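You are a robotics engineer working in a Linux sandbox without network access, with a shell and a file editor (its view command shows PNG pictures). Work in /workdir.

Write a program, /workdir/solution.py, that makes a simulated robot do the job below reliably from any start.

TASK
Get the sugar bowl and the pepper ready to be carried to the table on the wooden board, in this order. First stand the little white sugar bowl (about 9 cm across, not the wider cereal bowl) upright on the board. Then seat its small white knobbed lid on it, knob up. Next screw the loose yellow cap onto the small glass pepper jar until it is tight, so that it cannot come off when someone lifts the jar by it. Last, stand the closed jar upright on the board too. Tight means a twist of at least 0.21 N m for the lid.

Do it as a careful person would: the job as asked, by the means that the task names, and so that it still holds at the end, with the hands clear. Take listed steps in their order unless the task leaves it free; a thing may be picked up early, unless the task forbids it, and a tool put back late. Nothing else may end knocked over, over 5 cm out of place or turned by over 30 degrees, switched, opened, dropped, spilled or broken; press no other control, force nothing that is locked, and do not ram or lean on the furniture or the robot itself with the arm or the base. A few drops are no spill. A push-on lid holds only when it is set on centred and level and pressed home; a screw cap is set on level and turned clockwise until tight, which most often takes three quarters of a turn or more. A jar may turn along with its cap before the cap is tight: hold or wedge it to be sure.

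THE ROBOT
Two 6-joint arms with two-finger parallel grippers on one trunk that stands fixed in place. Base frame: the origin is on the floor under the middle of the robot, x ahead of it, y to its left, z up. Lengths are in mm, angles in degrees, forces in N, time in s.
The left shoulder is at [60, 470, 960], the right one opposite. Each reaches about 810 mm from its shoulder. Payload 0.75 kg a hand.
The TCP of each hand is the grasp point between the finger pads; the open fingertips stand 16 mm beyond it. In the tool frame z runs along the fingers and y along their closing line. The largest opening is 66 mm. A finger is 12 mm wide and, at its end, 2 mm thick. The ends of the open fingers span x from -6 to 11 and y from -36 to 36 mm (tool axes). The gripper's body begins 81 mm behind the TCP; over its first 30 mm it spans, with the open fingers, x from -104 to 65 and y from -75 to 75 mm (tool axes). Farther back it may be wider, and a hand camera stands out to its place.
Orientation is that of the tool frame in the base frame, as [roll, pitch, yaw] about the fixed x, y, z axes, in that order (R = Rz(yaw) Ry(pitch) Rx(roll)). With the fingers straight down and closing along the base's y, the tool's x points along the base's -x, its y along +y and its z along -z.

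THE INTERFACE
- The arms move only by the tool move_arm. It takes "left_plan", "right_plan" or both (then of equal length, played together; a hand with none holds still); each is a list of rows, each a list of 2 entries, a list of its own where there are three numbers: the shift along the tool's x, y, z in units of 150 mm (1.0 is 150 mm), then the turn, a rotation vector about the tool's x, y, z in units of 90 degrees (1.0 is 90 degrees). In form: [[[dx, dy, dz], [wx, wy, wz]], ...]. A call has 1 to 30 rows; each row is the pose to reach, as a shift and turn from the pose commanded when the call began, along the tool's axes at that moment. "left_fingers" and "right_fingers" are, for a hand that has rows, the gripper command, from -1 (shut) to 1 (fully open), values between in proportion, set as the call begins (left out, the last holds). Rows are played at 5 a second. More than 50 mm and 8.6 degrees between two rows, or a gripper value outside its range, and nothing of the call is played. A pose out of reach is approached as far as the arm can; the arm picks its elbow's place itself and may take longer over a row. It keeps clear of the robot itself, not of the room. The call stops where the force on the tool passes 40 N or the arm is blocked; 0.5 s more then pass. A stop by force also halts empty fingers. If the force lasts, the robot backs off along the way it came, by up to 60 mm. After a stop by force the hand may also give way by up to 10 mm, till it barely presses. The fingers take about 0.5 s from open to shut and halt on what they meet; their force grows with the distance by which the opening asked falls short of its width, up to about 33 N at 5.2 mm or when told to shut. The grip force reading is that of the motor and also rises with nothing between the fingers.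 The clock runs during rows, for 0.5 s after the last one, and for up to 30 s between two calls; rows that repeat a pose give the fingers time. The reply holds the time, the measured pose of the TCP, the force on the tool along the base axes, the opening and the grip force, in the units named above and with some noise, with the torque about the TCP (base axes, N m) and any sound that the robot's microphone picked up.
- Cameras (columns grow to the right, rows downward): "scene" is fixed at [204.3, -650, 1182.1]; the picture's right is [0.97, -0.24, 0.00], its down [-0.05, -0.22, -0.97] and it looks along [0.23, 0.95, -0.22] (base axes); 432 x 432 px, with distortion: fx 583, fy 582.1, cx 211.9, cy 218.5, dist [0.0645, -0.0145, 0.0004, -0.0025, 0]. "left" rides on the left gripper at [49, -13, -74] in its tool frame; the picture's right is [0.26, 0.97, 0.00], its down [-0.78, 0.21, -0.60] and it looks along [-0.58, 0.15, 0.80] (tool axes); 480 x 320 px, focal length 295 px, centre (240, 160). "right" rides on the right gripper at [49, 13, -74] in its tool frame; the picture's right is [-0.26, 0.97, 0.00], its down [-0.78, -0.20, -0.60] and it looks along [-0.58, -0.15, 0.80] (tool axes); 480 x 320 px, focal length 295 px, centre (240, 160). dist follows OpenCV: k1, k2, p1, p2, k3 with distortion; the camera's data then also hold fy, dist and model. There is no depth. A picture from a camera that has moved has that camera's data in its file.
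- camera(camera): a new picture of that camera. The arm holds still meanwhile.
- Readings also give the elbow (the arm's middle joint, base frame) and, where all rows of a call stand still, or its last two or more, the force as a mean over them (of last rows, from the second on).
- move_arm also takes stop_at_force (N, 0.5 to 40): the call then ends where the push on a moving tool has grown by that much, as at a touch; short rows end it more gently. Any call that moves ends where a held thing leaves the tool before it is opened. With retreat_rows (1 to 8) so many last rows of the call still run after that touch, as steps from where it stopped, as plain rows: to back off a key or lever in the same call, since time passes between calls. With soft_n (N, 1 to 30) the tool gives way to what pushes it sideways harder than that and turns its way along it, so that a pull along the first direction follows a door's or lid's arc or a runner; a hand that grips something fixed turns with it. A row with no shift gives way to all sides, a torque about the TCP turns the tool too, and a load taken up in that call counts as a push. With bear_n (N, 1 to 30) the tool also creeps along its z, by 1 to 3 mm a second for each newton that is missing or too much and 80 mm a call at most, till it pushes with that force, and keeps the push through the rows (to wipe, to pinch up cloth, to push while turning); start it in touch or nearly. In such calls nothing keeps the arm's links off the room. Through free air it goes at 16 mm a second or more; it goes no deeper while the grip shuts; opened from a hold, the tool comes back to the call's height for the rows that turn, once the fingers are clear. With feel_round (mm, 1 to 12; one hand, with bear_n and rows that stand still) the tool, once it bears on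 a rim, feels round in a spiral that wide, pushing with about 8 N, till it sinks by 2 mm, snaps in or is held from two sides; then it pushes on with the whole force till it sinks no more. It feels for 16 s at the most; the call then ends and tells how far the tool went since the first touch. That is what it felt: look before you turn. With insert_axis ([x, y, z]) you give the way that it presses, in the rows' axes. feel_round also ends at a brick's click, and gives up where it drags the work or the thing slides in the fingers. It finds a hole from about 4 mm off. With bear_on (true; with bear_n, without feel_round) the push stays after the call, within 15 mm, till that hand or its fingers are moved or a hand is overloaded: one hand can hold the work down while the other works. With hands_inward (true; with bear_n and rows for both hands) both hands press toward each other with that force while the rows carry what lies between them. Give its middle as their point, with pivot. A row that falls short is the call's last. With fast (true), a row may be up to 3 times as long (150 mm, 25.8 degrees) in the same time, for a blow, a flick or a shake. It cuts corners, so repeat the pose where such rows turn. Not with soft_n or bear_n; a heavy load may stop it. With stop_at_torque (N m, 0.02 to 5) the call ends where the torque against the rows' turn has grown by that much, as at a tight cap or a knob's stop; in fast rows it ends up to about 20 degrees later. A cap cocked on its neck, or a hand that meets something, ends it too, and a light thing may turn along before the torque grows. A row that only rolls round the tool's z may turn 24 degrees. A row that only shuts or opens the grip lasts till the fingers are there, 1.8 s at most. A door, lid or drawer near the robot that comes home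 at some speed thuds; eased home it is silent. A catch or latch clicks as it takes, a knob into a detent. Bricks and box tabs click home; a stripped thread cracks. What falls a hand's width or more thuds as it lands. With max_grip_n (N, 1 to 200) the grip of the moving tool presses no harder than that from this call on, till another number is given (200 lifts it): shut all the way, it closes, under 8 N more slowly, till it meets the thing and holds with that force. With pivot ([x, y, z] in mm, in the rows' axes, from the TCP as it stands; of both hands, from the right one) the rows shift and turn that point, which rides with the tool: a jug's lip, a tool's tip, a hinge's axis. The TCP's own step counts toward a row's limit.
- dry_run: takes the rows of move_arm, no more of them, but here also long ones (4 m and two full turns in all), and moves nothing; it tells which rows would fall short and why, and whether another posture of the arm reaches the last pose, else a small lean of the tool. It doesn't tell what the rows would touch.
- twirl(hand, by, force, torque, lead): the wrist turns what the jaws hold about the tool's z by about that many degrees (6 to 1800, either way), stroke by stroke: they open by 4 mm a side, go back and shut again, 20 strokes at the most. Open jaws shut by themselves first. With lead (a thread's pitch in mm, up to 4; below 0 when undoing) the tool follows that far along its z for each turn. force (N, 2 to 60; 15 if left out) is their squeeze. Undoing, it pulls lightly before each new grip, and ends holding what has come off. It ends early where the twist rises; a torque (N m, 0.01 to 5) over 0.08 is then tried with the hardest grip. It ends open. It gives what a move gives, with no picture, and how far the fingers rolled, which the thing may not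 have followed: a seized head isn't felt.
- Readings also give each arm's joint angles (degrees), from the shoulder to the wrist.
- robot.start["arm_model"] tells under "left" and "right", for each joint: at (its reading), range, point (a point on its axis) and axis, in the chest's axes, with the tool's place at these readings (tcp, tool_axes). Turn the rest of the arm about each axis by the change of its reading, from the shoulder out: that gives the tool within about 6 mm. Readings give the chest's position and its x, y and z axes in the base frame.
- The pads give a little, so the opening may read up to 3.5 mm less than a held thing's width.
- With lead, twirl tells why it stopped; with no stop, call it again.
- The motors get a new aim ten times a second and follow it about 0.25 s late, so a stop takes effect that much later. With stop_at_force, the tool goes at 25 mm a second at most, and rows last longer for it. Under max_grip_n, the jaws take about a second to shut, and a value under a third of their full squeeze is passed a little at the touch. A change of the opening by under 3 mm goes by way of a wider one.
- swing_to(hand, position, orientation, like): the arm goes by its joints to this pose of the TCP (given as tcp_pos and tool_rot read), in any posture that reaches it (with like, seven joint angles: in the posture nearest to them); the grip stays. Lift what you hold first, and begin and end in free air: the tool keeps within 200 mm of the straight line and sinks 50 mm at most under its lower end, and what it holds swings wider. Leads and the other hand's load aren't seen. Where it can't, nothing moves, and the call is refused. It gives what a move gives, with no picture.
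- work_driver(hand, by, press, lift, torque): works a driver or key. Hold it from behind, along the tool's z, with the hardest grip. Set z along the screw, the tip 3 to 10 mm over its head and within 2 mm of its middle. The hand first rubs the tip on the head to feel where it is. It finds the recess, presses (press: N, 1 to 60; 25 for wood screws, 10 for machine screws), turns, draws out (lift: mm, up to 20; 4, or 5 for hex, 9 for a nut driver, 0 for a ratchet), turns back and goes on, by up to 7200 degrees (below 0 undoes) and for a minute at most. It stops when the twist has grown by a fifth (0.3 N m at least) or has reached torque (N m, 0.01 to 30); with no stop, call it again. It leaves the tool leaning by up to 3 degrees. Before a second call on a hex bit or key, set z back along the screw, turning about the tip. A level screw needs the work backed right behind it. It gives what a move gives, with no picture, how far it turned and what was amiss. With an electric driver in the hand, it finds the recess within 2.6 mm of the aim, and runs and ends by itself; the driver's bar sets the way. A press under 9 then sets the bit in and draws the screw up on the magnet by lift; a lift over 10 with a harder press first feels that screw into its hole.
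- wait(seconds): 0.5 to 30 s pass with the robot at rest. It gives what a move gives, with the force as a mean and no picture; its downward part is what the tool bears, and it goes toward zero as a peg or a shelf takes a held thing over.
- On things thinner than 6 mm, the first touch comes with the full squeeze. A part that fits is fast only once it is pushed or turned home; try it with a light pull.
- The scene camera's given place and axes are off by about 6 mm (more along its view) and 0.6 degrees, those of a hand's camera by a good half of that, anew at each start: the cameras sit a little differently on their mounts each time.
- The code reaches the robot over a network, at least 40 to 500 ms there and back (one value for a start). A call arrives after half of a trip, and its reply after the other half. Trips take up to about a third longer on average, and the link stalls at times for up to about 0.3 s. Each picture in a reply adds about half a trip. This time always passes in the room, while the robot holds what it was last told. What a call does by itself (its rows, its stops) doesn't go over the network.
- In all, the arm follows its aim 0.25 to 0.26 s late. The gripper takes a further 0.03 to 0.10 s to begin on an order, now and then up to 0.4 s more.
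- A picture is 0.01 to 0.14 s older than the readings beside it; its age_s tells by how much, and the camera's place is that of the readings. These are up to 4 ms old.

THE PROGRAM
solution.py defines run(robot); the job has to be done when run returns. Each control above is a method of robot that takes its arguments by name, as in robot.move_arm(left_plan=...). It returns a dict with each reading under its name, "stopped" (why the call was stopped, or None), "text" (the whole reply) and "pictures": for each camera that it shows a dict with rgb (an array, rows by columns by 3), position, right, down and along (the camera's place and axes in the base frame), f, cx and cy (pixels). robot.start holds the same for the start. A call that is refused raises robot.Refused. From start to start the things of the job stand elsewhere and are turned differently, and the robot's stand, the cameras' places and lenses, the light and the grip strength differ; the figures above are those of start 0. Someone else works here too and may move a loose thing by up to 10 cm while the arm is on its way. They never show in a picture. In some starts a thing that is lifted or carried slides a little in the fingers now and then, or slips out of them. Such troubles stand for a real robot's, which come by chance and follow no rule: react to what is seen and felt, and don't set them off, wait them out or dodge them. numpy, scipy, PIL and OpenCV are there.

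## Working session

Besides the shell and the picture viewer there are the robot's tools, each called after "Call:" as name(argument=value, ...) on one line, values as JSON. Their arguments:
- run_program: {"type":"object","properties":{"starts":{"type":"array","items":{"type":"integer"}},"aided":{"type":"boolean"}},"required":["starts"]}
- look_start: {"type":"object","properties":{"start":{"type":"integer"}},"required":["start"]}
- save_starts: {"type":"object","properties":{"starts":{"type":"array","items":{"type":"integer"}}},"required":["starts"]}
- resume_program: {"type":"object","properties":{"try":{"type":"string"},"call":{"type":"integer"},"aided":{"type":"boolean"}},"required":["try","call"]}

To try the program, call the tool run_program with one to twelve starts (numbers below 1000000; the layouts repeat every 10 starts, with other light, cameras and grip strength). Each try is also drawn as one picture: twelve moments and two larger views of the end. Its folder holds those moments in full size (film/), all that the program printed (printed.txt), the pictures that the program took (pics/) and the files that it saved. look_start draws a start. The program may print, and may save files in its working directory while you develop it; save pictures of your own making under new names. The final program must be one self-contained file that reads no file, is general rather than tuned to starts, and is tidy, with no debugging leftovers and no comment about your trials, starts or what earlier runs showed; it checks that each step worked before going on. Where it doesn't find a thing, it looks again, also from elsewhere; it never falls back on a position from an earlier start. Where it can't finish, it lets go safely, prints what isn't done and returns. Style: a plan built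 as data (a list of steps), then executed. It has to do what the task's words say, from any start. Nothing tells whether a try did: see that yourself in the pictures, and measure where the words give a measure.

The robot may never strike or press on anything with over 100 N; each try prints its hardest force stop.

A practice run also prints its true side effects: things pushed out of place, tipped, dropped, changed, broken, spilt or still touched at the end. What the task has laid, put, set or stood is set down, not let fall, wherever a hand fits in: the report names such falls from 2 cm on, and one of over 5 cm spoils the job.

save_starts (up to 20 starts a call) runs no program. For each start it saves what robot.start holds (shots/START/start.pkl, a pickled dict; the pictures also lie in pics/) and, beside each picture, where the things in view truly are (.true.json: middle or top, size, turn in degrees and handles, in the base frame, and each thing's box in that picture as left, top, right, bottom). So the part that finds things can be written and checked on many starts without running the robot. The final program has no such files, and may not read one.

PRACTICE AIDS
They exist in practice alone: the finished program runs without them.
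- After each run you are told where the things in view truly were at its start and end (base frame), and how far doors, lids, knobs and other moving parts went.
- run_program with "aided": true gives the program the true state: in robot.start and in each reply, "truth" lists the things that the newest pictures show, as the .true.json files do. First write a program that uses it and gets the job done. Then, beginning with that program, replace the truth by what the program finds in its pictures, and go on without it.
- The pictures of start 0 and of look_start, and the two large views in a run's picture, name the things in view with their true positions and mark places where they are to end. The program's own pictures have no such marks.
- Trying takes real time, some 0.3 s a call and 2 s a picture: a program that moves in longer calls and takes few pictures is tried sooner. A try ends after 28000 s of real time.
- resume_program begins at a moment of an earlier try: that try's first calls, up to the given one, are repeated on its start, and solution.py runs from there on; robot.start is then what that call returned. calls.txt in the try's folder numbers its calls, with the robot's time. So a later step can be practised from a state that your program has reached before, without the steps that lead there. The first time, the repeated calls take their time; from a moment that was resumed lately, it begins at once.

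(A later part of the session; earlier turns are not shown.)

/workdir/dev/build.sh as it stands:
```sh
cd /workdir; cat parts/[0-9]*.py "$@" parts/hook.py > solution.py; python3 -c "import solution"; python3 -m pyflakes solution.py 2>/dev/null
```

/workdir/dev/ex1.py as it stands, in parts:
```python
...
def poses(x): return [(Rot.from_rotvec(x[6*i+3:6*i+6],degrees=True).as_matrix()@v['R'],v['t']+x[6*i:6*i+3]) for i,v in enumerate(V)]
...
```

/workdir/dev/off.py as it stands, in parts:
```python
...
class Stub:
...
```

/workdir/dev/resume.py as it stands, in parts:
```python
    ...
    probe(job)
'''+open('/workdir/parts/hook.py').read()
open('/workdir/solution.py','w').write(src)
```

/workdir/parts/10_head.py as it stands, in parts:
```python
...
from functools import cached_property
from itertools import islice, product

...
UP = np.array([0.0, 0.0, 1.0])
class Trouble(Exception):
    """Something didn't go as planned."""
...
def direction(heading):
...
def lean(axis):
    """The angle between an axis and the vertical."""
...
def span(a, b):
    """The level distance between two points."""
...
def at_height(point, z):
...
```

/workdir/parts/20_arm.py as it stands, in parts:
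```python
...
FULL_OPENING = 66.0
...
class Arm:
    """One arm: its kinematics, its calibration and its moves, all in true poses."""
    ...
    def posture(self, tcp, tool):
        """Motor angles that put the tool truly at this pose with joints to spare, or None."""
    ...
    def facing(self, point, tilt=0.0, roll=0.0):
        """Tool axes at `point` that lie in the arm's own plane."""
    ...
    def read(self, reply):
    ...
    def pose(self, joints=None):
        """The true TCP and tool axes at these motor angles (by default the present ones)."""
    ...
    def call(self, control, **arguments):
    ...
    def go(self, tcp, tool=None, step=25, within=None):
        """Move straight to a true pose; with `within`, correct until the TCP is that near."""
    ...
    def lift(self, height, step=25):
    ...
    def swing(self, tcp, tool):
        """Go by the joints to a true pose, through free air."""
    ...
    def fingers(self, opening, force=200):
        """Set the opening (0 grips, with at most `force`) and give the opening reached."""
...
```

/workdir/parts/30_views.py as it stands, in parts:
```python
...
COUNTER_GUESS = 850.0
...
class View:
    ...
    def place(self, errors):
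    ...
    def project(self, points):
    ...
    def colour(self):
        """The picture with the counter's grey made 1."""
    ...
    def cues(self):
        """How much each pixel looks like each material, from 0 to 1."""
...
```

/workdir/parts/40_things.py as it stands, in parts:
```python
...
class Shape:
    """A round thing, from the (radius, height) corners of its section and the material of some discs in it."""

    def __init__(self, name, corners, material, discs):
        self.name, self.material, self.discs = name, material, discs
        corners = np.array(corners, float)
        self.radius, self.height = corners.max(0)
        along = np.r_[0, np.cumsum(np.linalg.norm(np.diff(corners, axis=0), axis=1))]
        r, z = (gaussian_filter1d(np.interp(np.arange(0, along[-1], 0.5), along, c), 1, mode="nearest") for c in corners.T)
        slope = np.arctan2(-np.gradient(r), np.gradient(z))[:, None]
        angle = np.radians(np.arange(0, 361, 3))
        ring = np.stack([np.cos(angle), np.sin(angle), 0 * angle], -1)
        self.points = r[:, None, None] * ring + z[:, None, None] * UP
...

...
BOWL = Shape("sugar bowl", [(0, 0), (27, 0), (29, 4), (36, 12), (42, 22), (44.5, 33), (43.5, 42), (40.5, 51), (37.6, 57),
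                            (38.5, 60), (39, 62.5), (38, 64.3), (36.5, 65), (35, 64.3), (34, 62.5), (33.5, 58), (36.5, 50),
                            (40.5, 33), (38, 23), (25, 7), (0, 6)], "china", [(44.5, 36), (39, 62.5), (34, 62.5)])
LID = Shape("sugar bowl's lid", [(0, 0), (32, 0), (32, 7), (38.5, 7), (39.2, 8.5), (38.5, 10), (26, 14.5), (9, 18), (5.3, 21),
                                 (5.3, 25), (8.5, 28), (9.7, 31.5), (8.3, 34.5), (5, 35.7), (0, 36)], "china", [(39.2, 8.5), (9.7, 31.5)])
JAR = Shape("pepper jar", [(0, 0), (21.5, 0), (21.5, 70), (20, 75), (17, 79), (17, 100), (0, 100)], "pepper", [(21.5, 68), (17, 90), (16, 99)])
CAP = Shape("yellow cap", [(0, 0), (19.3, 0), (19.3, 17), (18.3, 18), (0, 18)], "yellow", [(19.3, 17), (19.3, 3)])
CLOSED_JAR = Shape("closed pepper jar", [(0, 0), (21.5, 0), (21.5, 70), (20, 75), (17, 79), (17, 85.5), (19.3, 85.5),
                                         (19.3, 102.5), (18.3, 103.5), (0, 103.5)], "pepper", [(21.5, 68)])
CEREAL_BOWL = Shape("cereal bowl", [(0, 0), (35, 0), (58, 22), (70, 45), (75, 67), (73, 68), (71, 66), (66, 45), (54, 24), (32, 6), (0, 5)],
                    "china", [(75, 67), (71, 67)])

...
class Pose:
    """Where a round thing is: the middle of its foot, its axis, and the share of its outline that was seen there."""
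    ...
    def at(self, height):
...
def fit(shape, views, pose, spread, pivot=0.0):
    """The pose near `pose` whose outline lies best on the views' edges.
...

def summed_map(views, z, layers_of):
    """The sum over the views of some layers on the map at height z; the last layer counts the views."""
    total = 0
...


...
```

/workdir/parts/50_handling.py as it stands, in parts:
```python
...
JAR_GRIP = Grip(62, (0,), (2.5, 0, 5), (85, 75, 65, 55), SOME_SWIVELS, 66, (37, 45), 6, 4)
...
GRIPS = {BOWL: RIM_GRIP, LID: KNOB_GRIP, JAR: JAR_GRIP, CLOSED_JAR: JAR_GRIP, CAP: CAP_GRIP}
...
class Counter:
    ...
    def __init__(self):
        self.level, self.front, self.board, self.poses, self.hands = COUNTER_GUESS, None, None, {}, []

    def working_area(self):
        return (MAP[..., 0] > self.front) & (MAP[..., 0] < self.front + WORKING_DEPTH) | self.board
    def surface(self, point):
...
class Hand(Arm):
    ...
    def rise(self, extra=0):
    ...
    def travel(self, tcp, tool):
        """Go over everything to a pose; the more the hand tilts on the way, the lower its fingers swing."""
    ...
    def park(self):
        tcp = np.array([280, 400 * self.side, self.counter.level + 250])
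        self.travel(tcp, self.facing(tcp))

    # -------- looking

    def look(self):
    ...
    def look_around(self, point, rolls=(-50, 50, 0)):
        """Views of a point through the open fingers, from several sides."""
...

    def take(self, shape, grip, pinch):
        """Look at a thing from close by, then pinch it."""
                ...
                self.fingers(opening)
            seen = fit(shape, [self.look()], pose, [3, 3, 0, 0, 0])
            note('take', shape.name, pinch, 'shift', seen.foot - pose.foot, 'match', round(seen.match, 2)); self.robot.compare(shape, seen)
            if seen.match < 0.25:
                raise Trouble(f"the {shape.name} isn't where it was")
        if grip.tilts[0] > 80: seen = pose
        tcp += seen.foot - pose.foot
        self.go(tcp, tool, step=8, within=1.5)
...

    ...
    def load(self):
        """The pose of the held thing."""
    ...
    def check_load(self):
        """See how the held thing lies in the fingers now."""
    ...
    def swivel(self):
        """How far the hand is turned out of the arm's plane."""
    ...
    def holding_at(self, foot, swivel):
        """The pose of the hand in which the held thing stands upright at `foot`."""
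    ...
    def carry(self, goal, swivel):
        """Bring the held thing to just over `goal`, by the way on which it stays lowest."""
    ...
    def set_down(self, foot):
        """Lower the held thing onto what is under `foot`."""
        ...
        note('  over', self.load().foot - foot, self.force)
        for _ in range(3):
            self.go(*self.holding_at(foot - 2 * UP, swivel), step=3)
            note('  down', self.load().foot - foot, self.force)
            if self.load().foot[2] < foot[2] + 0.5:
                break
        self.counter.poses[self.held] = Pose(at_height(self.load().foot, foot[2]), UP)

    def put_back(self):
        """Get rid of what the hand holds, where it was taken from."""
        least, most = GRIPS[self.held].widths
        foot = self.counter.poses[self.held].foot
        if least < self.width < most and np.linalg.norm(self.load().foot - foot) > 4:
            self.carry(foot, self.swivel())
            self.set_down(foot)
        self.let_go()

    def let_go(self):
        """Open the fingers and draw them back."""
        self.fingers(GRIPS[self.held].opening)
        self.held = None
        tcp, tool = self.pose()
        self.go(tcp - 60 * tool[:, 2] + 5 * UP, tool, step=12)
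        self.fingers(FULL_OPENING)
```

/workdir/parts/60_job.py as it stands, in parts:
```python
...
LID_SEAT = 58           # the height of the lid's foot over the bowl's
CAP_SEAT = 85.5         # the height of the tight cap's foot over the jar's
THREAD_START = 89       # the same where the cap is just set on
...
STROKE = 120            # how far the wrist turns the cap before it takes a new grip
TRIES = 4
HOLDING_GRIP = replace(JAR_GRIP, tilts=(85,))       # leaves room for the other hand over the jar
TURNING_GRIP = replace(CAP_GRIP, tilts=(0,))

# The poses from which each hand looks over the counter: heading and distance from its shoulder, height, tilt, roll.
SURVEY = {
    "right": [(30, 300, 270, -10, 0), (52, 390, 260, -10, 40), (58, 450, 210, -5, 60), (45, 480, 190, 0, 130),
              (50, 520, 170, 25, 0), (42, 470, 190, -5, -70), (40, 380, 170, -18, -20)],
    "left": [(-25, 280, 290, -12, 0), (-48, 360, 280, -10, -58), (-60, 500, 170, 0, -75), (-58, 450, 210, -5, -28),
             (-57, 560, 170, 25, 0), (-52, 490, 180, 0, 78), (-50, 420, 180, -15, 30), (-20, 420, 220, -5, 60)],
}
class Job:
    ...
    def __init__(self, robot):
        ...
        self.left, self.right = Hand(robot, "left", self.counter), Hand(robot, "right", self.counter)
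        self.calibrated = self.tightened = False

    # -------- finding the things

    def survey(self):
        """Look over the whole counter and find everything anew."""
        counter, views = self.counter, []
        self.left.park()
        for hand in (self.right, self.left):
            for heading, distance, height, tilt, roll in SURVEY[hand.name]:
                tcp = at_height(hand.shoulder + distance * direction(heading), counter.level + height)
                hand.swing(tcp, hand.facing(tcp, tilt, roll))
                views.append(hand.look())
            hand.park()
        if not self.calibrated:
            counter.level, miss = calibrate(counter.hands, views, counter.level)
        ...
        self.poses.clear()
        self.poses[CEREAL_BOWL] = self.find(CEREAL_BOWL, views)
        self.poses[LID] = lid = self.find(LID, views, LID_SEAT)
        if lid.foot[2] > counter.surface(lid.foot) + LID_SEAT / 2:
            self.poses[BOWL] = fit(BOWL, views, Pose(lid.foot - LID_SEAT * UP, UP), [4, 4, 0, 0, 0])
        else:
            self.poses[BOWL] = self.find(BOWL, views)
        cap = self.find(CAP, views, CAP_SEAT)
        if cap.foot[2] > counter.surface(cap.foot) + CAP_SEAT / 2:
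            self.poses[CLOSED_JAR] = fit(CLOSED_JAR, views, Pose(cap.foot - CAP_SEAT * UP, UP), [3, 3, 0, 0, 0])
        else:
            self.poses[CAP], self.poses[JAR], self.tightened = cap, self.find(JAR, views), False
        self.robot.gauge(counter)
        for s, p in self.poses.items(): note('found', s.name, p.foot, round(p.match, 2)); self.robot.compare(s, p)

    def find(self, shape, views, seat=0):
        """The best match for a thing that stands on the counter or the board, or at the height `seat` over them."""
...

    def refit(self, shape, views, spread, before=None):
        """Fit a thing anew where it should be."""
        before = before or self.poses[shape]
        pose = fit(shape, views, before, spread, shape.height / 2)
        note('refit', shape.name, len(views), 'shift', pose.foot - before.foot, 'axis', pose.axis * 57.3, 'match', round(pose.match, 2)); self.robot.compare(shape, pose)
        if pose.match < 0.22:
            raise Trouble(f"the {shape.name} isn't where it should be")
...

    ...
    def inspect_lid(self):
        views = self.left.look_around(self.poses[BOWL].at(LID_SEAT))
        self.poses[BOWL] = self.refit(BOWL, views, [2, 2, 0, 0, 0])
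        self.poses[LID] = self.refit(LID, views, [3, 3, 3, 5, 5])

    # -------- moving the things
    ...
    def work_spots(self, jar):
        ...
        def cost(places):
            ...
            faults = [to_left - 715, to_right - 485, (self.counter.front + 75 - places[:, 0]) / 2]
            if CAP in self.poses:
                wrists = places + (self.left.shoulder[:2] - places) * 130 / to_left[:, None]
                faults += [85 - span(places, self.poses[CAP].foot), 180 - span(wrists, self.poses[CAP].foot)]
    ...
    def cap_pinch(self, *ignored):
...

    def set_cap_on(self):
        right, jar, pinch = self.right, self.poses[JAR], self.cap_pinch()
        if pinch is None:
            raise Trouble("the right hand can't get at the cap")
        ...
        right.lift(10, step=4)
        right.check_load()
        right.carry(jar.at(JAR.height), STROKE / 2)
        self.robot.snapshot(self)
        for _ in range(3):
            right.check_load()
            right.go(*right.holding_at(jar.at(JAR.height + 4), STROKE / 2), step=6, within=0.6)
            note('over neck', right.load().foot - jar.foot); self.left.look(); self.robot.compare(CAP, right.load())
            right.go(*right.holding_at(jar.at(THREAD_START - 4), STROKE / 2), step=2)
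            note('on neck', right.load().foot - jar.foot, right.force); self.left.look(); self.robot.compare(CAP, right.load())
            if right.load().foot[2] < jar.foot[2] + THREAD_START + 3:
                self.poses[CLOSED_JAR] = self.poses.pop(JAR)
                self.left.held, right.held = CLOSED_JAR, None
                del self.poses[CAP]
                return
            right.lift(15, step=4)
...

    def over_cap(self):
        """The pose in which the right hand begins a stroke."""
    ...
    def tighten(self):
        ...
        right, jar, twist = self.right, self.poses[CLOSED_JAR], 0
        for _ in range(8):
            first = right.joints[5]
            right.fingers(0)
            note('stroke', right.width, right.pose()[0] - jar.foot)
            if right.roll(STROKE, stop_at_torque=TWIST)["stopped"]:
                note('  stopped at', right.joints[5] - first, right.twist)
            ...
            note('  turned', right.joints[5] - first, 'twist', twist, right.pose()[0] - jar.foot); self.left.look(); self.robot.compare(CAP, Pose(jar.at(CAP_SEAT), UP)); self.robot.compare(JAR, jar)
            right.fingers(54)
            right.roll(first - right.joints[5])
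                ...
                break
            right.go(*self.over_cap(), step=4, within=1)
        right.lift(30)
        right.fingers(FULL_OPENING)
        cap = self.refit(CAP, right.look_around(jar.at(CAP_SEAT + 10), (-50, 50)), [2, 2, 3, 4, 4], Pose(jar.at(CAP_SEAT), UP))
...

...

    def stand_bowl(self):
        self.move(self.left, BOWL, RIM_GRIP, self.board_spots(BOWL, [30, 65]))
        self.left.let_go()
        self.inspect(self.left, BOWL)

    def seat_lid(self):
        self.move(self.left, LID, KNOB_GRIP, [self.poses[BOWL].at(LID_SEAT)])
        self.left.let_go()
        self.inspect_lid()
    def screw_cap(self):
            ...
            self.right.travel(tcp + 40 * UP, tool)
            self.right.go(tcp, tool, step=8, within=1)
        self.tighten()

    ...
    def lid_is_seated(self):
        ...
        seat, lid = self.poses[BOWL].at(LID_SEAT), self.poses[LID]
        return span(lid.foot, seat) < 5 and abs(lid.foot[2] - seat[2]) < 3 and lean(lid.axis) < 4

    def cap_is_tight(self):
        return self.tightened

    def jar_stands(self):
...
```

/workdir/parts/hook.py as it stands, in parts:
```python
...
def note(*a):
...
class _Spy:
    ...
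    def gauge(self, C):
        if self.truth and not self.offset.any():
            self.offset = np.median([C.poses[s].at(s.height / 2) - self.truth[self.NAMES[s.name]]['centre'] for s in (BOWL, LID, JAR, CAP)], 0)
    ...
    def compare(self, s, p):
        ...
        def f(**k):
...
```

```bash
cd /workdir && for r in runs/01[345]*; do grep -h "^found" $r/notes.txt; done | sed 's/\[.*\]//' | awk '{m=$NF; $NF=""; a[$0]=a[$0]" "m} END{for(k in a) print k, a[k]}'; for r in runs/01[345]*; do grep -h "^  find" $r/notes.txt; done | grep -v cereal | sort | awk 'NR%3==0' | head -30
```

```text
found sugar bowl   0.69 0.66 0.44 0.49 0.79 0.63 0.66 0.65 0.69 0.45 0.45 0.45 0.71 0.71 0.69 0.74 0.62 0.65 0.72 0.74 0.62 0.57 0.6
found yellow cap   0.77 0.69 0.64 0.66 0.66 0.61 0.66 0.65 0.59 0.6 0.71 0.81 0.79 0.69 0.6 0.58 0.57
found sugar bowl's lid   0.84 0.86 0.8 0.79 0.88 0.86 0.88 0.87 0.83 0.77 0.79 0.77 0.86 0.85 0.84 0.85 0.88 0.86 0.86 0.84 0.86 0.86 0.86
found cereal bowl   0.54 0.48 0.55 0.51 0.6 0.55 0.59 0.57 0.53 0.5 0.53 0.52 0.49 0.48 0.49 0.46 0.51 0.52 0.52 0.57 0.52 0.51 0.55
found pepper jar   0.51 0.49 0.4 0.41 0.45 0.46 0.44 0.47 0.46 0.46 0.49 0.47 0.45 0.46 0.47 0.45 0.43
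found closed pepper jar   0.6 0.62 0.51 0.48 0.53 0.38
  find pepper jar [0.43, 0.26, 0.2, 0.15]
  find pepper jar [0.45, 0.17, 0.12, 0.23]
  find pepper jar [0.46, 0.19, 0.18, 0.16]
  find pepper jar [0.46, 0.47, 0.15, 0.21]
  find pepper jar [0.48, 0.49, 0.22, 0.24]
  find sugar bowl [0.18, 0.19, 0.72, 0.7]
  find sugar bowl [0.57, 0.57, 0.17, 0.16]
  find sugar bowl [0.62, 0.62, 0.14, 0.15]
  find sugar bowl [0.68, 0.69, 0.15, 0.14]
  find sugar bowl [0.71, 0.71, 0.13, 0.13]
  find sugar bowl's lid [0.23, 0.24, 0.29, 0.17, 0.28, 0.28, 0.77, 0.75]
  find sugar bowl's lid [0.38, 0.15, 0.15, 0.29, 0.18, 0.18, 0.8, 0.27]
  find sugar bowl's lid [0.4, 0.28, 0.19, 0.22, 0.17, 0.17, 0.87, 0.38]
  find sugar bowl's lid [0.83, 0.84, 0.19, 0.16, 0.21, 0.2, 0.31, 0.29]
  find sugar bowl's lid [0.85, 0.23, 0.21, 0.17, 0.35, 0.35, 0.22, 0.17]
  find sugar bowl's lid [0.85, 0.86, 0.17, 0.21, 0.18, 0.15, 0.46, 0.52]
  find sugar bowl's lid [0.86, 0.2, 0.15, 0.19, 0.36, 0.35, 0.15, 0.19]
  find sugar bowl's lid [0.88, 0.19, 0.25, 0.23, 0.36, 0.2, 0.23, 0.17]
  find yellow cap [0.24, 0.25, 0.18, 0.23, 0.81, 0.82, 0.27, 0.21]
  find yellow cap [0.41, 0.24, 0.14, 0.2, 0.53, 0.54, 0.26, 0.19]
  find yellow cap [0.57, 0.58, 0.19, 0.13, 0.29, 0.24, 0.22, 0.17]
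  find yellow cap [0.6, 0.59, 0.25, 0.24, 0.14, 0.19, 0.19, 0.2]
  find yellow cap [0.65, 0.61, 0.16, 0.16, 0.15, 0.15, 0.3, 0.19]
  find yellow cap [0.66, 0.66, 0.25, 0.22, 0.15, 0.17, 0.18, 0.21]
  find yellow cap [0.71, 0.71, 0.24, 0.18, 0.27, 0.21, 0.22, 0.17]
  find yellow cap [0.81, 0.81, 0.25, 0.22, 0.2, 0.24, 0.23, 0.2]
```

```bash
cd /workdir && cp -r parts /tmp/parts_015 && python3 - <<'EOF'
def sub(f,*pairs):
    s=open(f).read()
    for a,b in pairs:
        assert s.count(a)==1,(f,a,s.count(a))
        s=s.replace(a,b)
    open(f,'w').write(s)
sub('parts/40_things.py',
('''    """A round thing, from the (radius, height) corners of its section and the material of some discs in it."""

    def __init__(self, name, corners, material, discs):
        self.name, self.material, self.discs = name, material, discs
''','''    """A round thing, from the (radius, height) corners of its section and the material of some discs in it.

    It counts as seen where the share `least_match` of its outline shows."""

    def __init__(self, name, corners, material, discs, least_match):
        self.name, self.material, self.discs, self.least_match = name, material, discs, least_match
'''),
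('"china", [(44.5, 36), (39, 62.5), (34, 62.5)])','"china", [(44.5, 36), (39, 62.5), (34, 62.5)], 0.35)'),
('''(5, 35.7), (0, 36)], "china", [(39.2, 8.5), (9.7, 31.5)])''','''(5, 35.7), (0, 36)],
            "china", [(39.2, 8.5), (9.7, 31.5)], 0.55)'''),
('''(17, 100), (0, 100)], "pepper", [(21.5, 68), (17, 90), (16, 99)])''','''(17, 100), (0, 100)],
            "pepper", [(21.5, 68), (17, 90), (16, 99)], 0.28)'''),
('[(19.3, 17), (19.3, 3)])','[(19.3, 17), (19.3, 3)], 0.42)'),
('"pepper", [(21.5, 68)])','"pepper", [(21.5, 68)], 0.28)'),
('[(75, 67), (71, 67)])','[(75, 67), (71, 67)], 0.33)'),
('''def summed_map(''','''def shows_jar(view, pose):
    """Whether a view from the side has dark pepper at the jar's place, and a glinting neck or the cap over it."""
    near = np.degrees(np.arctan2(*(view.position - pose.foot)[1::-1]))
    front = np.array([direction(near + angle) for angle in range(-50, 51, 5)])
    detail = cv2.blur(np.abs(cv2.GaussianBlur(view.grey, (0, 0), 0.8) - cv2.GaussianBlur(view.grey, (0, 0), 2.5)), (5, 5))
    bands = ((21, range(57, 67), view.colour.mean(2) < 0.57),
             (16, range(80, 99, 2), (detail > 0.02) | (view.cues["yellow"] > 0.5)))
    for radius, heights, looks_right in bands:
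        pixels = view.project(np.array([pose.at(height) + radius * front for height in heights]))
        note('  band', cv2.remap(looks_right * view.clear, pixels.astype(np.float32), None, cv2.INTER_LINEAR).mean())
        if cv2.remap(looks_right * view.clear, pixels.astype(np.float32), None, cv2.INTER_LINEAR).mean() < 0.42:
            return False
    return True


def summed_map('''))
sub('parts/50_handling.py',
('''        self.level, self.front, self.board, self.poses, self.hands = COUNTER_GUESS, None, None, {}, []
''','''        self.level, self.front, self.board, self.poses, self.hands = COUNTER_GUESS, None, None, {}, []
        self.doubts = []        # the places at which a hand didn't see what it came for
'''),
('''        tcp = np.array([280, 400 * self.side, self.counter.level + 250])
        self.travel(tcp, self.facing(tcp))
''','''        tcp = np.array([280, 400 * self.side, self.counter.level + 250])
        if np.linalg.norm(self.pose()[0] - tcp) > 25:
            self.travel(tcp, self.facing(tcp))
'''),
('''            seen = fit(shape, [self.look()], pose, [3, 3, 0, 0, 0])
            note('take', shape.name, pinch, 'shift', seen.foot - pose.foot, 'match', round(seen.match, 2)); self.robot.compare(shape, seen)
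            if seen.match < 0.25:
                raise Trouble(f"the {shape.name} isn't where it was")
        if grip.tilts[0] > 80: seen = pose
''','''            seen = self.confirm(shape, pose)
            note('take', shape.name, pinch, 'shift', seen.foot - pose.foot, 'match', round(seen.match, 2)); self.robot.compare(shape, seen)
'''),
('''    def take(self, shape, grip, pinch):''','''    def confirm(self, shape, pose):
        """The pose of a thing in front of the fingers, which must still be at its place."""
        view = self.look()
        if GRIPS[shape] is JAR_GRIP:        # its glass shows too faintly from the side for a fit
            seen = pose if shows_jar(view, pose) else None
        else:
            seen = fit(shape, [view], pose, [3, 3, 2, 0, 0])
            note('  confirm', seen.match)
            seen = seen if seen.match > shape.least_match else None
        found_again = any(span(pose.foot, place) < 5 for place in self.counter.doubts)
        if seen is None and not found_again:
            self.counter.doubts.append(pose.foot)
            raise Trouble(f"the {shape.name} isn't where it was")
        return seen or pose

    def take(self, shape, grip, pinch):'''),
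('''        for _ in range(3):
            self.go(*self.holding_at(foot - 2 * UP, swivel), step=3)
            note('  down', self.load().foot - foot, self.force)
            if self.load().foot[2] < foot[2] + 0.5:
                break
''','''        self.go(*self.holding_at(foot - 3 * UP, swivel), step=3)
        note('  down', self.load().foot - foot, self.force)
'''))
sub('parts/60_job.py',
('''TRIES = 4
''','''TRIES = 5
'''),
('''# The poses from which''','''# Where the cap is tried on the neck, from the jar's axis.
NECK_SEARCH = [np.zeros(3)] + [radius * direction(angle) for radius in (2, 3.7) for angle in (0, 180, 60, 240, 120, 300)]

# The poses from which'''),
('''        self.calibrated = self.tightened = False
''','''        self.calibrated = self.tightened = False
        self.shifts = cycle((0, 1, -1))
'''),
('''        """Look over the whole counter and find everything anew."""
        counter, views = self.counter, []
        self.left.park()
        for hand in (self.right, self.left):
            for heading, distance, height, tilt, roll in SURVEY[hand.name]:
                tcp = at_height(hand.shoulder + distance * direction(heading), counter.level + height)
                hand.swing(tcp, hand.facing(tcp, tilt, roll))
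''','''        """Look over the whole counter, each time from other places, and find everything anew."""
        counter, views, shift = self.counter, [], next(self.shifts)
        self.left.park()
        for hand in (self.right, self.left):
            for heading, distance, height, tilt, roll in SURVEY[hand.name]:
                tcp = at_height(hand.shoulder + distance * direction(heading + 6 * shift), counter.level + height)
                hand.swing(tcp, hand.facing(tcp, tilt, roll - 20 * shift))
'''),
('''        self.poses[CEREAL_BOWL] = self.find(CEREAL_BOWL, views)
        self.poses[LID] = lid = self.find(LID, views, LID_SEAT)
        if lid.foot[2] > counter.surface(lid.foot) + LID_SEAT / 2:
            self.poses[BOWL] = fit(BOWL, views, Pose(lid.foot - LID_SEAT * UP, UP), [4, 4, 0, 0, 0])
        else:
            self.poses[BOWL] = self.find(BOWL, views)
        cap = self.find(CAP, views, CAP_SEAT)
        if cap.foot[2] > counter.surface(cap.foot) + CAP_SEAT / 2:
            self.poses[CLOSED_JAR] = fit(CLOSED_JAR, views, Pose(cap.foot - CAP_SEAT * UP, UP), [3, 3, 0, 0, 0])
        else:
            self.poses[CAP], self.poses[JAR], self.tightened = cap, self.find(JAR, views), False
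        self.robot.gauge(counter)
        for s, p in self.poses.items(): note('found', s.name, p.foot, round(p.match, 2)); self.robot.compare(s, p)
''','''        lid, cap = self.find(LID, views, LID_SEAT), self.find(CAP, views, CAP_SEAT)
        found = {CEREAL_BOWL: self.find(CEREAL_BOWL, views)}
        if lid.match > LID.least_match and lid.foot[2] > counter.surface(lid.foot) + LID_SEAT / 2:
            found[BOWL] = replace(fit(BOWL, views, Pose(lid.foot - LID_SEAT * UP, UP), [3, 3, 0, 0, 0]), match=lid.match)
            found[LID] = fit(LID, views, lid, [3, 3, 3, 5, 5], LID.height / 2)
        else:
            found.update({BOWL: self.find(BOWL, views), LID: lid})
        if cap.match > CAP.least_match and cap.foot[2] > counter.surface(cap.foot) + CAP_SEAT / 2:
            found[CLOSED_JAR] = replace(cap, foot=cap.foot - CAP_SEAT * UP)
        else:
            found.update({JAR: self.find(JAR, views), CAP: cap})
        self.poses.update({shape: pose for shape, pose in found.items() if pose.match > shape.least_match})
        self.robot.gauge(counter)
        for s, p in found.items(): note('found', s.name, p.foot, round(p.match, 2)); self.robot.compare(s, p)
'''),
('''    def refit(self, shape, views, spread, before=None):
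        """Fit a thing anew where it should be."""
        before = before or self.poses[shape]
''','''    def need(self, *shapes):
        for shape in shapes:
            if shape not in self.poses:
                raise Trouble(f"the {shape.name} wasn't found")

    def refit(self, shape, views, spread, before=None):
        """Fit a thing anew where it should be."""
        before = before or self.poses[shape]
'''),
("if pose.match < 0.22:","if pose.match < 0.85 * shape.least_match:"),
('''        views = self.left.look_around(self.poses[BOWL].at(LID_SEAT))
        self.poses[BOWL] = self.refit(BOWL, views, [2, 2, 0, 0, 0])
        self.poses[LID] = self.refit(LID, views, [3, 3, 3, 5, 5])
''','''        self.poses[LID] = self.refit(LID, self.left.look_around(self.poses[LID].foot), [3, 3, 3, 5, 5])
'''),
('''        for _ in range(3):
            right.check_load()
            right.go(*right.holding_at(jar.at(JAR.height + 4), STROKE / 2), step=6, within=0.6)
            note('over neck', right.load().foot - jar.foot); self.left.look(); self.robot.compare(CAP, right.load())
            right.go(*right.holding_at(jar.at(THREAD_START - 4), STROKE / 2), step=2)
            note('on neck', right.load().foot - jar.foot, right.force); self.left.look(); self.robot.compare(CAP, right.load())
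            if right.load().foot[2] < jar.foot[2] + THREAD_START + 3:
                self.poses[CLOSED_JAR] = self.poses.pop(JAR)
                self.left.held, right.held = CLOSED_JAR, None
                del self.poses[CAP]
                return
            right.lift(15, step=4)
''','''        right.check_load()
        for shift in NECK_SEARCH:
            right.go(*right.holding_at(jar.at(JAR.height + 4) + shift, STROKE / 2), step=6, within=0.7)
            note('over neck', shift, right.load().foot - jar.foot); self.left.look(); self.robot.compare(CAP, right.load()); self.robot.compare(JAR, jar)
            right.go(*right.holding_at(jar.at(THREAD_START) + shift, STROKE / 2), step=2)
            note('on neck', right.load().foot - jar.foot, right.force); self.left.look(); self.robot.compare(CAP, right.load())
            if right.load().foot[2] < jar.foot[2] + THREAD_START + 5:
                right.fingers(STROKE_OPENING)       # lets it settle level
                self.poses[CLOSED_JAR] = self.poses.pop(JAR)
                self.left.held, right.held = CLOSED_JAR, None
                del self.poses[CAP]
                return
            right.lift(10, step=4)
'''),
('''        for _ in range(8):
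            first = right.joints[5]
            right.fingers(0)
            note('stroke', right.width, right.pose()[0] - jar.foot)
''','''        for _ in range(10):
            right.go(*self.over_cap(), step=6, within=1)
            right.fingers(0)
            note('grip', right.width, right.pose()[0] - jar.foot); self.left.look(); self.robot.compare(CAP, Pose(jar.at(CAP_SEAT), UP))
            right.go(right.pose()[0] - 6 * UP, step=6)      # a light push makes the thread take
            first = right.joints[5]
            note('stroke', right.width, right.pose()[0] - jar.foot, right.force)
'''),
("right.fingers(54)","right.fingers(STROKE_OPENING)"),
('''                break
            right.go(*self.over_cap(), step=4, within=1)
''','''                break
'''),
('''TRIES = 5
''','''STROKE_OPENING = 54
TRIES = 5
'''),
('''            self.right.go(tcp, tool, step=8, within=1)
''',''),
('''    def stand_bowl(self):
''','''    def stand_bowl(self):
        self.need(BOWL)
'''),
('''    def seat_lid(self):
''','''    def seat_lid(self):
        self.need(LID)
'''),
('''        if CAP in self.poses:
            if self.cap_pinch(JAR) is None:''','''        if CLOSED_JAR not in self.poses:
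            self.need(JAR, CAP)
            if self.cap_pinch(JAR) is None:'''),
('''        return span(lid.foot, seat) < 5 and abs(lid.foot[2] - seat[2]) < 3 and lean(lid.axis) < 4
''','''        return span(lid.foot, seat) < 7 and abs(lid.foot[2] - seat[2]) < 4.5 and lean(lid.axis) < 3.5
'''),
('''        return self.tightened
''','''        return self.tightened and CLOSED_JAR in self.poses
'''),
('''        for hand in (self.right, self.left):
            if hand.held:
                hand.put_back()
            hand.rise()
            hand.fingers(FULL_OPENING)
            hand.park()
''','''        """Put down what the hands hold and take them away, as far as that can be done."""
        for hand in (self.right, self.left):
            for action in (hand.put_back, hand.let_go, hand.rise, hand.park):
                try:
                    action()
                except (Trouble, self.robot.Refused) as trouble:
                    print(f"Trouble: {trouble}")
'''),
('''    def set_cap_on(self):
        right, jar, pinch = self.right, self.poses[JAR], self.cap_pinch()
''','''    def set_cap_on(self):
        right, jar, pinch, self.tightened = self.right, self.poses[JAR], self.cap_pinch(), False
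'''))
sub('parts/50_handling.py',
('''        """Get rid of what the hand holds, where it was taken from."""
        least, most = GRIPS[self.held].widths
        foot = self.counter.poses[self.held].foot
        if least < self.width < most and np.linalg.norm(self.load().foot - foot) > 4:
            self.carry(foot, self.swivel())
            self.set_down(foot)
        self.let_go()
''','''        """Set what the hand holds down where it was taken from."""
        if self.held and GRIPS[self.held].widths[0] < self.width < GRIPS[self.held].widths[1]:
            foot = self.counter.poses[self.held].foot
            if np.linalg.norm(self.load().foot - foot) > 7:
                self.carry(foot, self.swivel())
                self.set_down(foot)
'''),
('''        self.fingers(GRIPS[self.held].opening)
        self.held = None
        tcp, tool = self.pose()
        self.go(tcp - 60 * tool[:, 2] + 5 * UP, tool, step=12)
        self.fingers(FULL_OPENING)
''','''        if self.held:
            self.fingers(GRIPS[self.held].opening)
            self.held = None
            tcp, tool = self.pose()
            self.go(tcp - 60 * tool[:, 2] + 5 * UP, tool, step=12)
        if self.width < FULL_OPENING - 3:
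            self.fingers(FULL_OPENING)
'''))
sub('parts/10_head.py',("import islice, product","import cycle, islice, product"))
sub('parts/hook.py',("if self.truth and not self.offset.any():","if self.truth and not self.offset.any() and all(s in C.poses for s in (BOWL, LID, JAR, CAP)):"))
EOF
cat > /tmp/a.py <<'EOF'
import sys; sys.path.insert(0,'/workdir/dev')
from off import *
for st in (0,3,6,9,11,17):
  S=pickle.load(open(f'/workdir/shots/{st}/start.pkl','rb'))
  for h in ('right','left'):
    a=Arm(Stub(S),h)
    for shift in (0,1,-1):
        bad=[]
        for i,(heading,distance,height,tilt,roll) in enumerate(SURVEY[h]):
            tcp=at_height(a.shoulder+distance*direction(heading+6*shift),850+height); j=a.posture(tcp,a.facing(tcp,tilt,roll-20*shift))
            if j is None or j[2]<52: bad.append((i,j))
        if bad: print(st,h,shift,bad)
EOF
python3 /tmp/a.py
```

```text
(no output)
```

```bash
cd /workdir && sh dev/build.sh && python3 -m pyflakes solution.py 2>/dev/null | head; python3 -c "import ast;ast.parse(open('/workdir/solution.py').read())"
```

```text
(no output)
```

Call:
run_program(starts=[20,21,22,23,25,26], aided=true)

```text
start 20: the program ran to its end; ended at 437 s after 232 calls; force stops 0; side effects: none; picture: runs/017_start20/film.png
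truly, at the start (base frame, mm): sugar bowl middle [494.0, -21.0, 882.0], turned -104.0 degrees; chopping board top [422.0, 305.0, 872.0], turned 90.0 degrees; sugar bowl lid middle [349.0, -64.0, 868.0], turned -107.0 degrees; spice jar middle [457.0, -116.0, 900.0], turned -84.0 degrees; lid middle [430.0, -190.0, 859.0], turned 90.0 degrees; wooden board middle [422.0, 305.0, 861.0], turned 90.0 degrees; spoon middle [600.0, -130.0, 859.0], turned 94.0 degrees; cereal bowl middle [640.0, 90.0, 884.0], turned -90.0 degrees; kitchen scale tare button middle [624.0, 255.0, 869.0], slid to -0.0 (shut 0.0, open 2.0)
truly, at the end (base frame, mm): sugar bowl middle [455.0, 362.0, 904.0], turned -70.0 degrees; chopping board top [422.0, 305.0, 872.0], turned 90.0 degrees; sugar bowl lid middle [456.0, 361.0, 948.0], turned -61.0 degrees; spice jar middle [404.0, 215.0, 922.0], turned -74.0 degrees; lid middle [404.0, 215.0, 966.0], turned -169.0 degrees; wooden board middle [422.0, 305.0, 861.0], turned 90.0 degrees; lid middle [650.0, 485.0, 1014.0], turned -90.0 degrees; rice jar middle [650.0, 485.0, 934.0], turned -90.0 degrees; tongs middle [596.0, -564.0, 865.0], turned 90.0 degrees; mug middle [650.0, -350.0, 897.0], turned 150.0 degrees; kitchen scale tare button middle [624.0, 255.0, 869.0], slid to -0.0 (shut 0.0, open 2.0)
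truly, parts that move: kitchen scale tare button slides from 0 (shut) to 2 (open) mm: -0 at the start, -0 to -0 on the way, -0 at the end; rice cooker heat dial turns from 210 (shut) to 0 (open) degrees: 210 at the start, 210 to 210 on the way, 210 at the end; top bench drawer slides from 0 (shut) to 400 (open) mm: 0 at the start, 0 to 0 on the way, 0 at the end; middle bench drawer slides from 0 (shut) to 400 (open) mm: 0 at the start, 0 to 0 on the way, 0 at the end
Done.

start 21: the program ran to its end; ended at 676 s after 364 calls; force stops 0; side effects: none; picture: runs/017_start21/film.png
truly, at the start (base frame, mm): sugar bowl middle [500.0, -50.0, 882.0], turned 90.0 degrees; chopping board top [435.0, 200.0, 872.0], turned 90.0 degrees; sugar bowl lid middle [348.0, -55.0, 868.0], turned -118.0 degrees; spice jar middle [435.0, -162.0, 900.0], turned -63.0 degrees; lid middle [430.0, -240.0, 859.0], turned 90.0 degrees; wooden board middle [435.0, 200.0, 861.0], turned 90.0 degrees; spoon middle [600.0, -180.0, 859.0], turned 94.0 degrees; kitchen scale tare button middle [624.0, 205.0, 869.0], slid to -0.0 (shut 0.0, open 2.0)
truly, at the end (base frame, mm): sugar bowl middle [466.0, 254.0, 904.0], turned 123.0 degrees; chopping board top [435.0, 200.0, 872.0], turned 90.0 degrees; sugar bowl lid middle [465.0, 255.0, 948.0], turned -85.0 degrees; spice jar middle [416.0, 107.0, 922.0], turned -53.0 degrees; lid middle [416.0, 107.0, 966.0], turned -101.0 degrees; wooden board middle [435.0, 200.0, 861.0], turned 90.0 degrees; lid middle [650.0, 435.0, 1014.0], turned -90.0 degrees; rice jar middle [650.0, 435.0, 934.0], turned -90.0 degrees; mug middle [650.0, -400.0, 897.0], turned 150.0 degrees
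truly, parts that move: kitchen scale tare button slides from 0 (shut) to 2 (open) mm: -0 at the start, -0 to -0 on the way, -0 at the end; top bench drawer slides from 0 (shut) to 400 (open) mm: 0 at the start, 0 to 0 on the way, 0 at the end; rice cooker heat dial turns from 210 (shut) to 0 (open) degrees: 210 at the start, 210 to 210 on the way, 210 at the end; middle bench drawer slides from 0 (shut) to 400 (open) mm: 0 at the start, 0 to 0 on the way, 0 at the end; toaster cancel button slides from 0 (shut) to 2 (open) mm: -0 at the start, -0 to -0 on the way, -0 at the end
Trouble: the sugar bowl isn't where it was
Done.

start 22: the program ran to its end; ended at 562 s after 245 calls; force stops 0; side effects: none; picture: runs/017_start22/film.png
truly, at the start (base frame, mm): sugar bowl middle [448.0, -17.0, 882.0], turned -91.0 degrees; chopping board top [435.0, 250.0, 872.0], turned 90.0 degrees; sugar bowl lid middle [344.0, -11.0, 868.0], turned 178.0 degrees; spice jar middle [386.0, -121.0, 900.0], turned 119.0 degrees; lid middle [430.0, -190.0, 859.0], turned 90.0 degrees; wooden board middle [435.0, 250.0, 861.0], turned 90.0 degrees; spoon middle [600.0, -130.0, 859.0], turned 94.0 degrees; kitchen scale tare button middle [624.0, 255.0, 869.0], slid to -0.0 (shut 0.0, open 2.0); cereal bowl middle [640.0, 90.0, 884.0], turned -90.0 degrees; top bench drawer middle [511.0, 129.0, 706.0], slid to 0.0 (shut 0.0, open 400.0); rice cooker heat dial middle [713.0, -130.0, 902.0], turned to 210.0 degrees (shut 210.0, open 0.0); mug middle [650.0, -350.0, 897.0], turned 150.0 degrees
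truly, at the end (base frame, mm): sugar bowl middle [471.0, 317.0, 904.0], turned -72.0 degrees; chopping board top [435.0, 250.0, 872.0], turned 90.0 degrees; sugar bowl lid middle [470.0, 317.0, 948.0], turned -144.0 degrees; spice jar middle [421.0, 156.0, 922.0], turned 133.0 degrees; lid middle [421.0, 156.0, 966.0], turned -156.0 degrees; wooden board middle [435.0, 250.0, 861.0], turned 90.0 degrees; rice jar middle [650.0, 485.0, 934.0], turned -90.0 degrees; tongs middle [595.0, -564.0, 865.0], turned 90.0 degrees; mug middle [650.0, -350.0, 897.0], turned 150.0 degrees; kitchen scale tare button middle [624.0, 255.0, 869.0], slid to -0.0 (shut 0.0, open 2.0)
truly, parts that move: kitchen scale tare button slides from 0 (shut) to 2 (open) mm: -0 at the start, -0 to -0 on the way, -0 at the end; top bench drawer slides from 0 (shut) to 400 (open) mm: 0 at the start, 0 to 0 on the way, 0 at the end; rice cooker heat dial turns from 210 (shut) to 0 (open) degrees: 210 at the start, 210 to 210 on the way, 210 at the end
Trouble: the sugar bowl isn't where it was
Done.

start 23: the program ran to its end; ended at 609 s after 284 calls; force stops 0; side effects: none; picture: runs/017_start23/film.png
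truly, at the start (base frame, mm): sugar bowl middle [487.0, -2.0, 882.0], turned -165.0 degrees; chopping board top [408.0, 363.0, 872.0], turned 95.0 degrees; sugar bowl lid middle [339.0, 65.0, 868.0], turned -52.0 degrees; spice jar middle [488.0, -139.0, 900.0], turned 88.0 degrees; wooden board middle [408.0, 363.0, 861.0], turned 95.0 degrees; tongs middle [596.0, -564.0, 865.0], turned 90.0 degrees; kitchen scale tare button middle [624.0, 255.0, 869.0], slid to -0.0 (shut 0.0, open 2.0); cereal bowl middle [640.0, 90.0, 884.0], turned -90.0 degrees; slice of bread middle [711.0, -729.0, 863.0]; toaster browning dial middle [697.0, -550.0, 888.0], turned to 100.0 degrees (shut 0.0, open 250.0); side plate middle [710.0, -730.0, 860.0], turned -90.0 degrees; top bench drawer middle [511.0, 129.0, 706.0], slid to 0.0 (shut 0.0, open 400.0); lid middle [430.0, -190.0, 859.0], turned 90.0 degrees; spoon middle [600.0, -130.0, 859.0], turned 94.0 degrees
truly, at the end (base frame, mm): sugar bowl middle [444.0, 423.0, 904.0], turned -129.0 degrees; chopping board top [408.0, 363.0, 872.0], turned 95.0 degrees; sugar bowl lid middle [445.0, 422.0, 948.0], turned -5.0 degrees; spice jar middle [395.0, 258.0, 922.0], turned 100.0 degrees; lid middle [395.0, 258.0, 966.0], turned -153.0 degrees; wooden board middle [408.0, 363.0, 861.0], turned 95.0 degrees; lid middle [650.0, 485.0, 1014.0], turned -90.0 degrees; rice jar middle [650.0, 485.0, 934.0], turned -90.0 degrees; tongs middle [596.0, -564.0, 865.0], turned 90.0 degrees; mug middle [650.0, -350.0, 897.0], turned 150.0 degrees; kitchen scale tare button middle [624.0, 255.0, 869.0], slid to -0.0 (shut 0.0, open 2.0)
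truly, parts that move: kitchen scale tare button slides from 0 (shut) to 2 (open) mm: -0 at the start, -0 to -0 on the way, -0 at the end; toaster browning dial turns from 0 (shut) to 250 (open) degrees: 100 at the start, 100 to 100 on the way, 100 at the end; top bench drawer slides from 0 (shut) to 400 (open) mm: 0 at the start, 0 to 0 on the way, 0 at the end; rice cooker heat dial turns from 210 (shut) to 0 (open) degrees: 210 at the start, 210 to 210 on the way, 210 at the end
Trouble: the sugar bowl's lid isn't where it was
Done.

start 25: the program ran to its end; ended at 386 s after 204 calls; force stops 0; side effects: none; picture: runs/017_start25/film.png
truly, at the start (base frame, mm): sugar bowl middle [500.0, 0.0, 882.0], turned 90.0 degrees; chopping board top [435.0, 250.0, 872.0], turned 90.0 degrees; sugar bowl lid middle [351.0, 3.0, 868.0], turned -175.0 degrees; spice jar middle [343.0, -160.0, 900.0], turned 55.0 degrees; lid middle [430.0, -190.0, 859.0], turned 90.0 degrees; wooden board middle [435.0, 250.0, 861.0], turned 90.0 degrees; spoon middle [600.0, -130.0, 859.0], turned 94.0 degrees; cereal bowl middle [640.0, 90.0, 884.0], turned -90.0 degrees; top bench drawer middle [511.0, 129.0, 706.0], slid to 0.0 (shut 0.0, open 400.0); kitchen scale tare button middle [624.0, 255.0, 869.0], slid to -0.0 (shut 0.0, open 2.0)
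truly, at the end (base frame, mm): sugar bowl middle [470.0, 314.0, 904.0], turned 116.0 degrees; chopping board top [435.0, 250.0, 872.0], turned 90.0 degrees; sugar bowl lid middle [470.0, 314.0, 948.0], turned -138.0 degrees; spice jar middle [419.0, 166.0, 922.0], turned 73.0 degrees; lid middle [419.0, 166.0, 966.0], turned 179.0 degrees; wooden board middle [435.0, 250.0, 861.0], turned 90.0 degrees; rice jar middle [650.0, 485.0, 934.0], turned -90.0 degrees; tongs middle [596.0, -564.0, 865.0], turned 90.0 degrees; kitchen scale tare button middle [624.0, 255.0, 869.0], slid to -0.0 (shut 0.0, open 2.0); mug middle [650.0, -350.0, 897.0], turned 150.0 degrees
truly, parts that move: top bench drawer slides from 0 (shut) to 400 (open) mm: 0 at the start, 0 to 0 on the way, 0 at the end; kitchen scale tare button slides from 0 (shut) to 2 (open) mm: -0 at the start, -0 to -0 on the way, -0 at the end; rice cooker heat dial turns from 210 (shut) to 0 (open) degrees: 210 at the start, 210 to 210 on the way, 210 at the end; toaster cancel button slides from 0 (shut) to 2 (open) mm: -0 at the start, -0 to -0 on the way, -0 at the end
Done.

start 26: the program ran to its end; ended at 422 s after 224 calls; force stops 0; side effects: none; picture: runs/017_start26/film.png
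truly, at the start (base frame, mm): sugar bowl middle [550.0, 50.0, 882.0], turned 90.0 degrees; chopping board top [485.0, 300.0, 872.0], turned 90.0 degrees; sugar bowl lid middle [435.0, 24.0, 868.0], turned 179.0 degrees; spice jar middle [389.0, -119.0, 900.0], turned 72.0 degrees; lid middle [480.0, -140.0, 859.0], turned 90.0 degrees; wooden board middle [485.0, 300.0, 861.0], turned 90.0 degrees; cereal bowl middle [690.0, 140.0, 884.0], turned -90.0 degrees; spoon middle [650.0, -80.0, 859.0], turned 94.0 degrees; kitchen scale tare button middle [674.0, 305.0, 869.0], slid to -0.0 (shut 0.0, open 2.0); top bench drawer middle [561.0, 179.0, 706.0], slid to 0.0 (shut 0.0, open 400.0)
truly, at the end (base frame, mm): sugar bowl middle [519.0, 359.0, 904.0], turned 116.0 degrees; chopping board top [485.0, 300.0, 872.0], turned 90.0 degrees; sugar bowl lid middle [519.0, 360.0, 948.0], turned -145.0 degrees; spice jar middle [469.0, 207.0, 922.0], turned 98.0 degrees; lid middle [469.0, 207.0, 966.0], turned 153.0 degrees; wooden board middle [485.0, 300.0, 861.0], turned 90.0 degrees; lid middle [700.0, 535.0, 1014.0], turned -90.0 degrees
truly, parts that move: kitchen scale tare button slides from 0 (shut) to 2 (open) mm: -0 at the start, -0 to -0 on the way, -0 at the end; top bench drawer slides from 0 (shut) to 400 (open) mm: 0 at the start, 0 to 0 on the way, 0 at the end; rice cooker heat dial turns from 210 (shut) to 0 (open) degrees: 210 at the start, 210 to 210 on the way, 210 at the end; middle bench drawer slides from 0 (shut) to 400 (open) mm: 0 at the start, 0 to 0 on the way, 0 at the end
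Done.
```

```bash
cd /workdir && cat > dev/st.py <<'EOF'
import sys,re,glob
for d in sorted(sum([glob.glob(f'/workdir/runs/{a}*') for a in sys.argv[1:]],[])):
    T=open(d+'/notes.txt').read(); f=lambda p:re.findall(p,T,re.M)
    c=lambda s:re.sub(r'\s+',' ',s).replace('[ ','[')
    print(d.split('/')[-1],'cal',f(r'^calibration \S+ (\S+)'),'necks',len(f('^over neck')),'turns',' '.join('%.0f:%s'%(float(a),b) for a,b in f(r'turned (\S+) twist (\S+)')),'| fr',max(f(r'^  back (\S+)') or ['-']),'real',f(r'total (\d+)'))
    print('   confirm',' '.join(f(r'confirm (\S+)')),'band',' '.join(f(r'band (\S+)')),'down z',' '.join(x.split()[2] for x in f(r'down \[(.*?)\]')))
    print('   refit',' '.join('%s:%s'%(a[-3:],b) for a,b in f(r'^refit (.*?) \d shift.* match (\S+)')),'| lid/cap',' '.join(c('%s z%s lean%.1f'%(a[-3:],b.split()[2],(float(e.split()[0])**2+float(e.split()[1])**2)**.5)) for a,b,e in f(r'^refit (.*?lid|.*?cap) \d shift \[(.*?)\] axis \[(.*?)\]')))
    for l in f(r'^(?:TROUBLE.*|  call.*)'):
        if 'twist has grown' not in l and 'torque' not in l: print('   ',c(l)[:170])
EOF
python3 dev/st.py 017
```

```text
017_start20 cal ['0.13'] necks 1 turns 120:0.05 120:0.06 55:0.52 | fr 0.06 real ['657']
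   confirm 0.66 0.59 0.84 0.78 0.84 0.9 band 0.69 0.88 0.69 0.95 down z -0.7 0.7 0.5 1.5
   refit owl:0.63 lid:0.65 jar:0.45 cap:0.83 jar:0.52 lid:0.65 | lid/cap lid z-0.1 lean1.1 cap z-1.2 lean0.9 lid z0. lean1.0
017_start21 cal ['0.18'] necks 11 turns 119:0.09 120:0.07 39:0.51 | fr 0.01 real ['1026']
   confirm 0.22 0.64 0.6 0.84 0.82 0.95 0.94 band 0.67 0.97 0.65 0.98 down z 1.3 2.2 -0.2 1.8
   refit owl:0.54 lid:0.78 jar:0.32 cap:0.8 jar:0.71 lid:0.84 | lid/cap lid z1.5 lean0.9 cap z-0.9 lean1.7 lid z-0.4 lean0.8
    TROUBLE the sugar bowl isn't where it was
017_start22 cal ['0.24'] necks 1 turns 120:0.06 120:0.06 39:0.41 | fr 0.04 real ['782']
   confirm 0.23 0.8 0.68 0.88 0.88 0.9 0.86 band 1.0 0.97 0.99 0.98 down z 3.9 2.1 1.3
   refit owl:0.54 lid:0.72 jar:0.42 cap:0.71 jar:0.55 lid:0.76 | lid/cap lid z1.7 lean0.9 cap z-1.3 lean2.1 lid z-0.1 lean0.7
    TROUBLE the sugar bowl isn't where it was
017_start23 cal ['0.17'] necks 1 turns 6:0.33 120:0.13 119:0.08 47:0.71 | fr 0.06 real ['879']
   confirm 0.84 0.68 0.87 0.22 0.91 0.95 0.88 0.89 band 0.89 0.95 0.96 0.98 down z -0.6 0.3 2.5 0.7
   refit owl:0.65 lid:0.79 jar:0.41 cap:0.77 jar:0.43 lid:0.79 | lid/cap lid z0.6 lean1.1 cap z-2.1 lean2.5 lid z-0. lean1.4
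    TROUBLE the sugar bowl's lid isn't where it was
017_start25 cal ['0.09'] necks 1 turns 120:0.08 120:0.06 38:0.51 | fr 0.06 real ['564']
   confirm 0.74 0.73 0.85 0.92 0.8 0.8 band 0.92 0.98 0.94 0.95 down z 1.2 0.6 -0.2
   refit owl:0.55 lid:0.78 jar:0.44 cap:0.83 jar:0.46 lid:0.75 | lid/cap lid z0.6 lean0.5 cap z-1.4 lean1.8 lid z0.4 lean0.8
017_start26 cal ['0.13'] necks 2 turns 120:0.09 119:0.08 34:0.68 | fr 0.04 real ['662']
   confirm 0.75 0.74 0.87 0.87 0.8 0.81 band 0.88 0.98 0.87 0.98 down z 0.5 0.2 -0.5
   refit owl:0.65 lid:0.73 jar:0.43 cap:0.75 jar:0.5 lid:0.75 | lid/cap lid z0.5 lean1.1 cap z-0.9 lean1.6 lid z0.1 lean0.9
```

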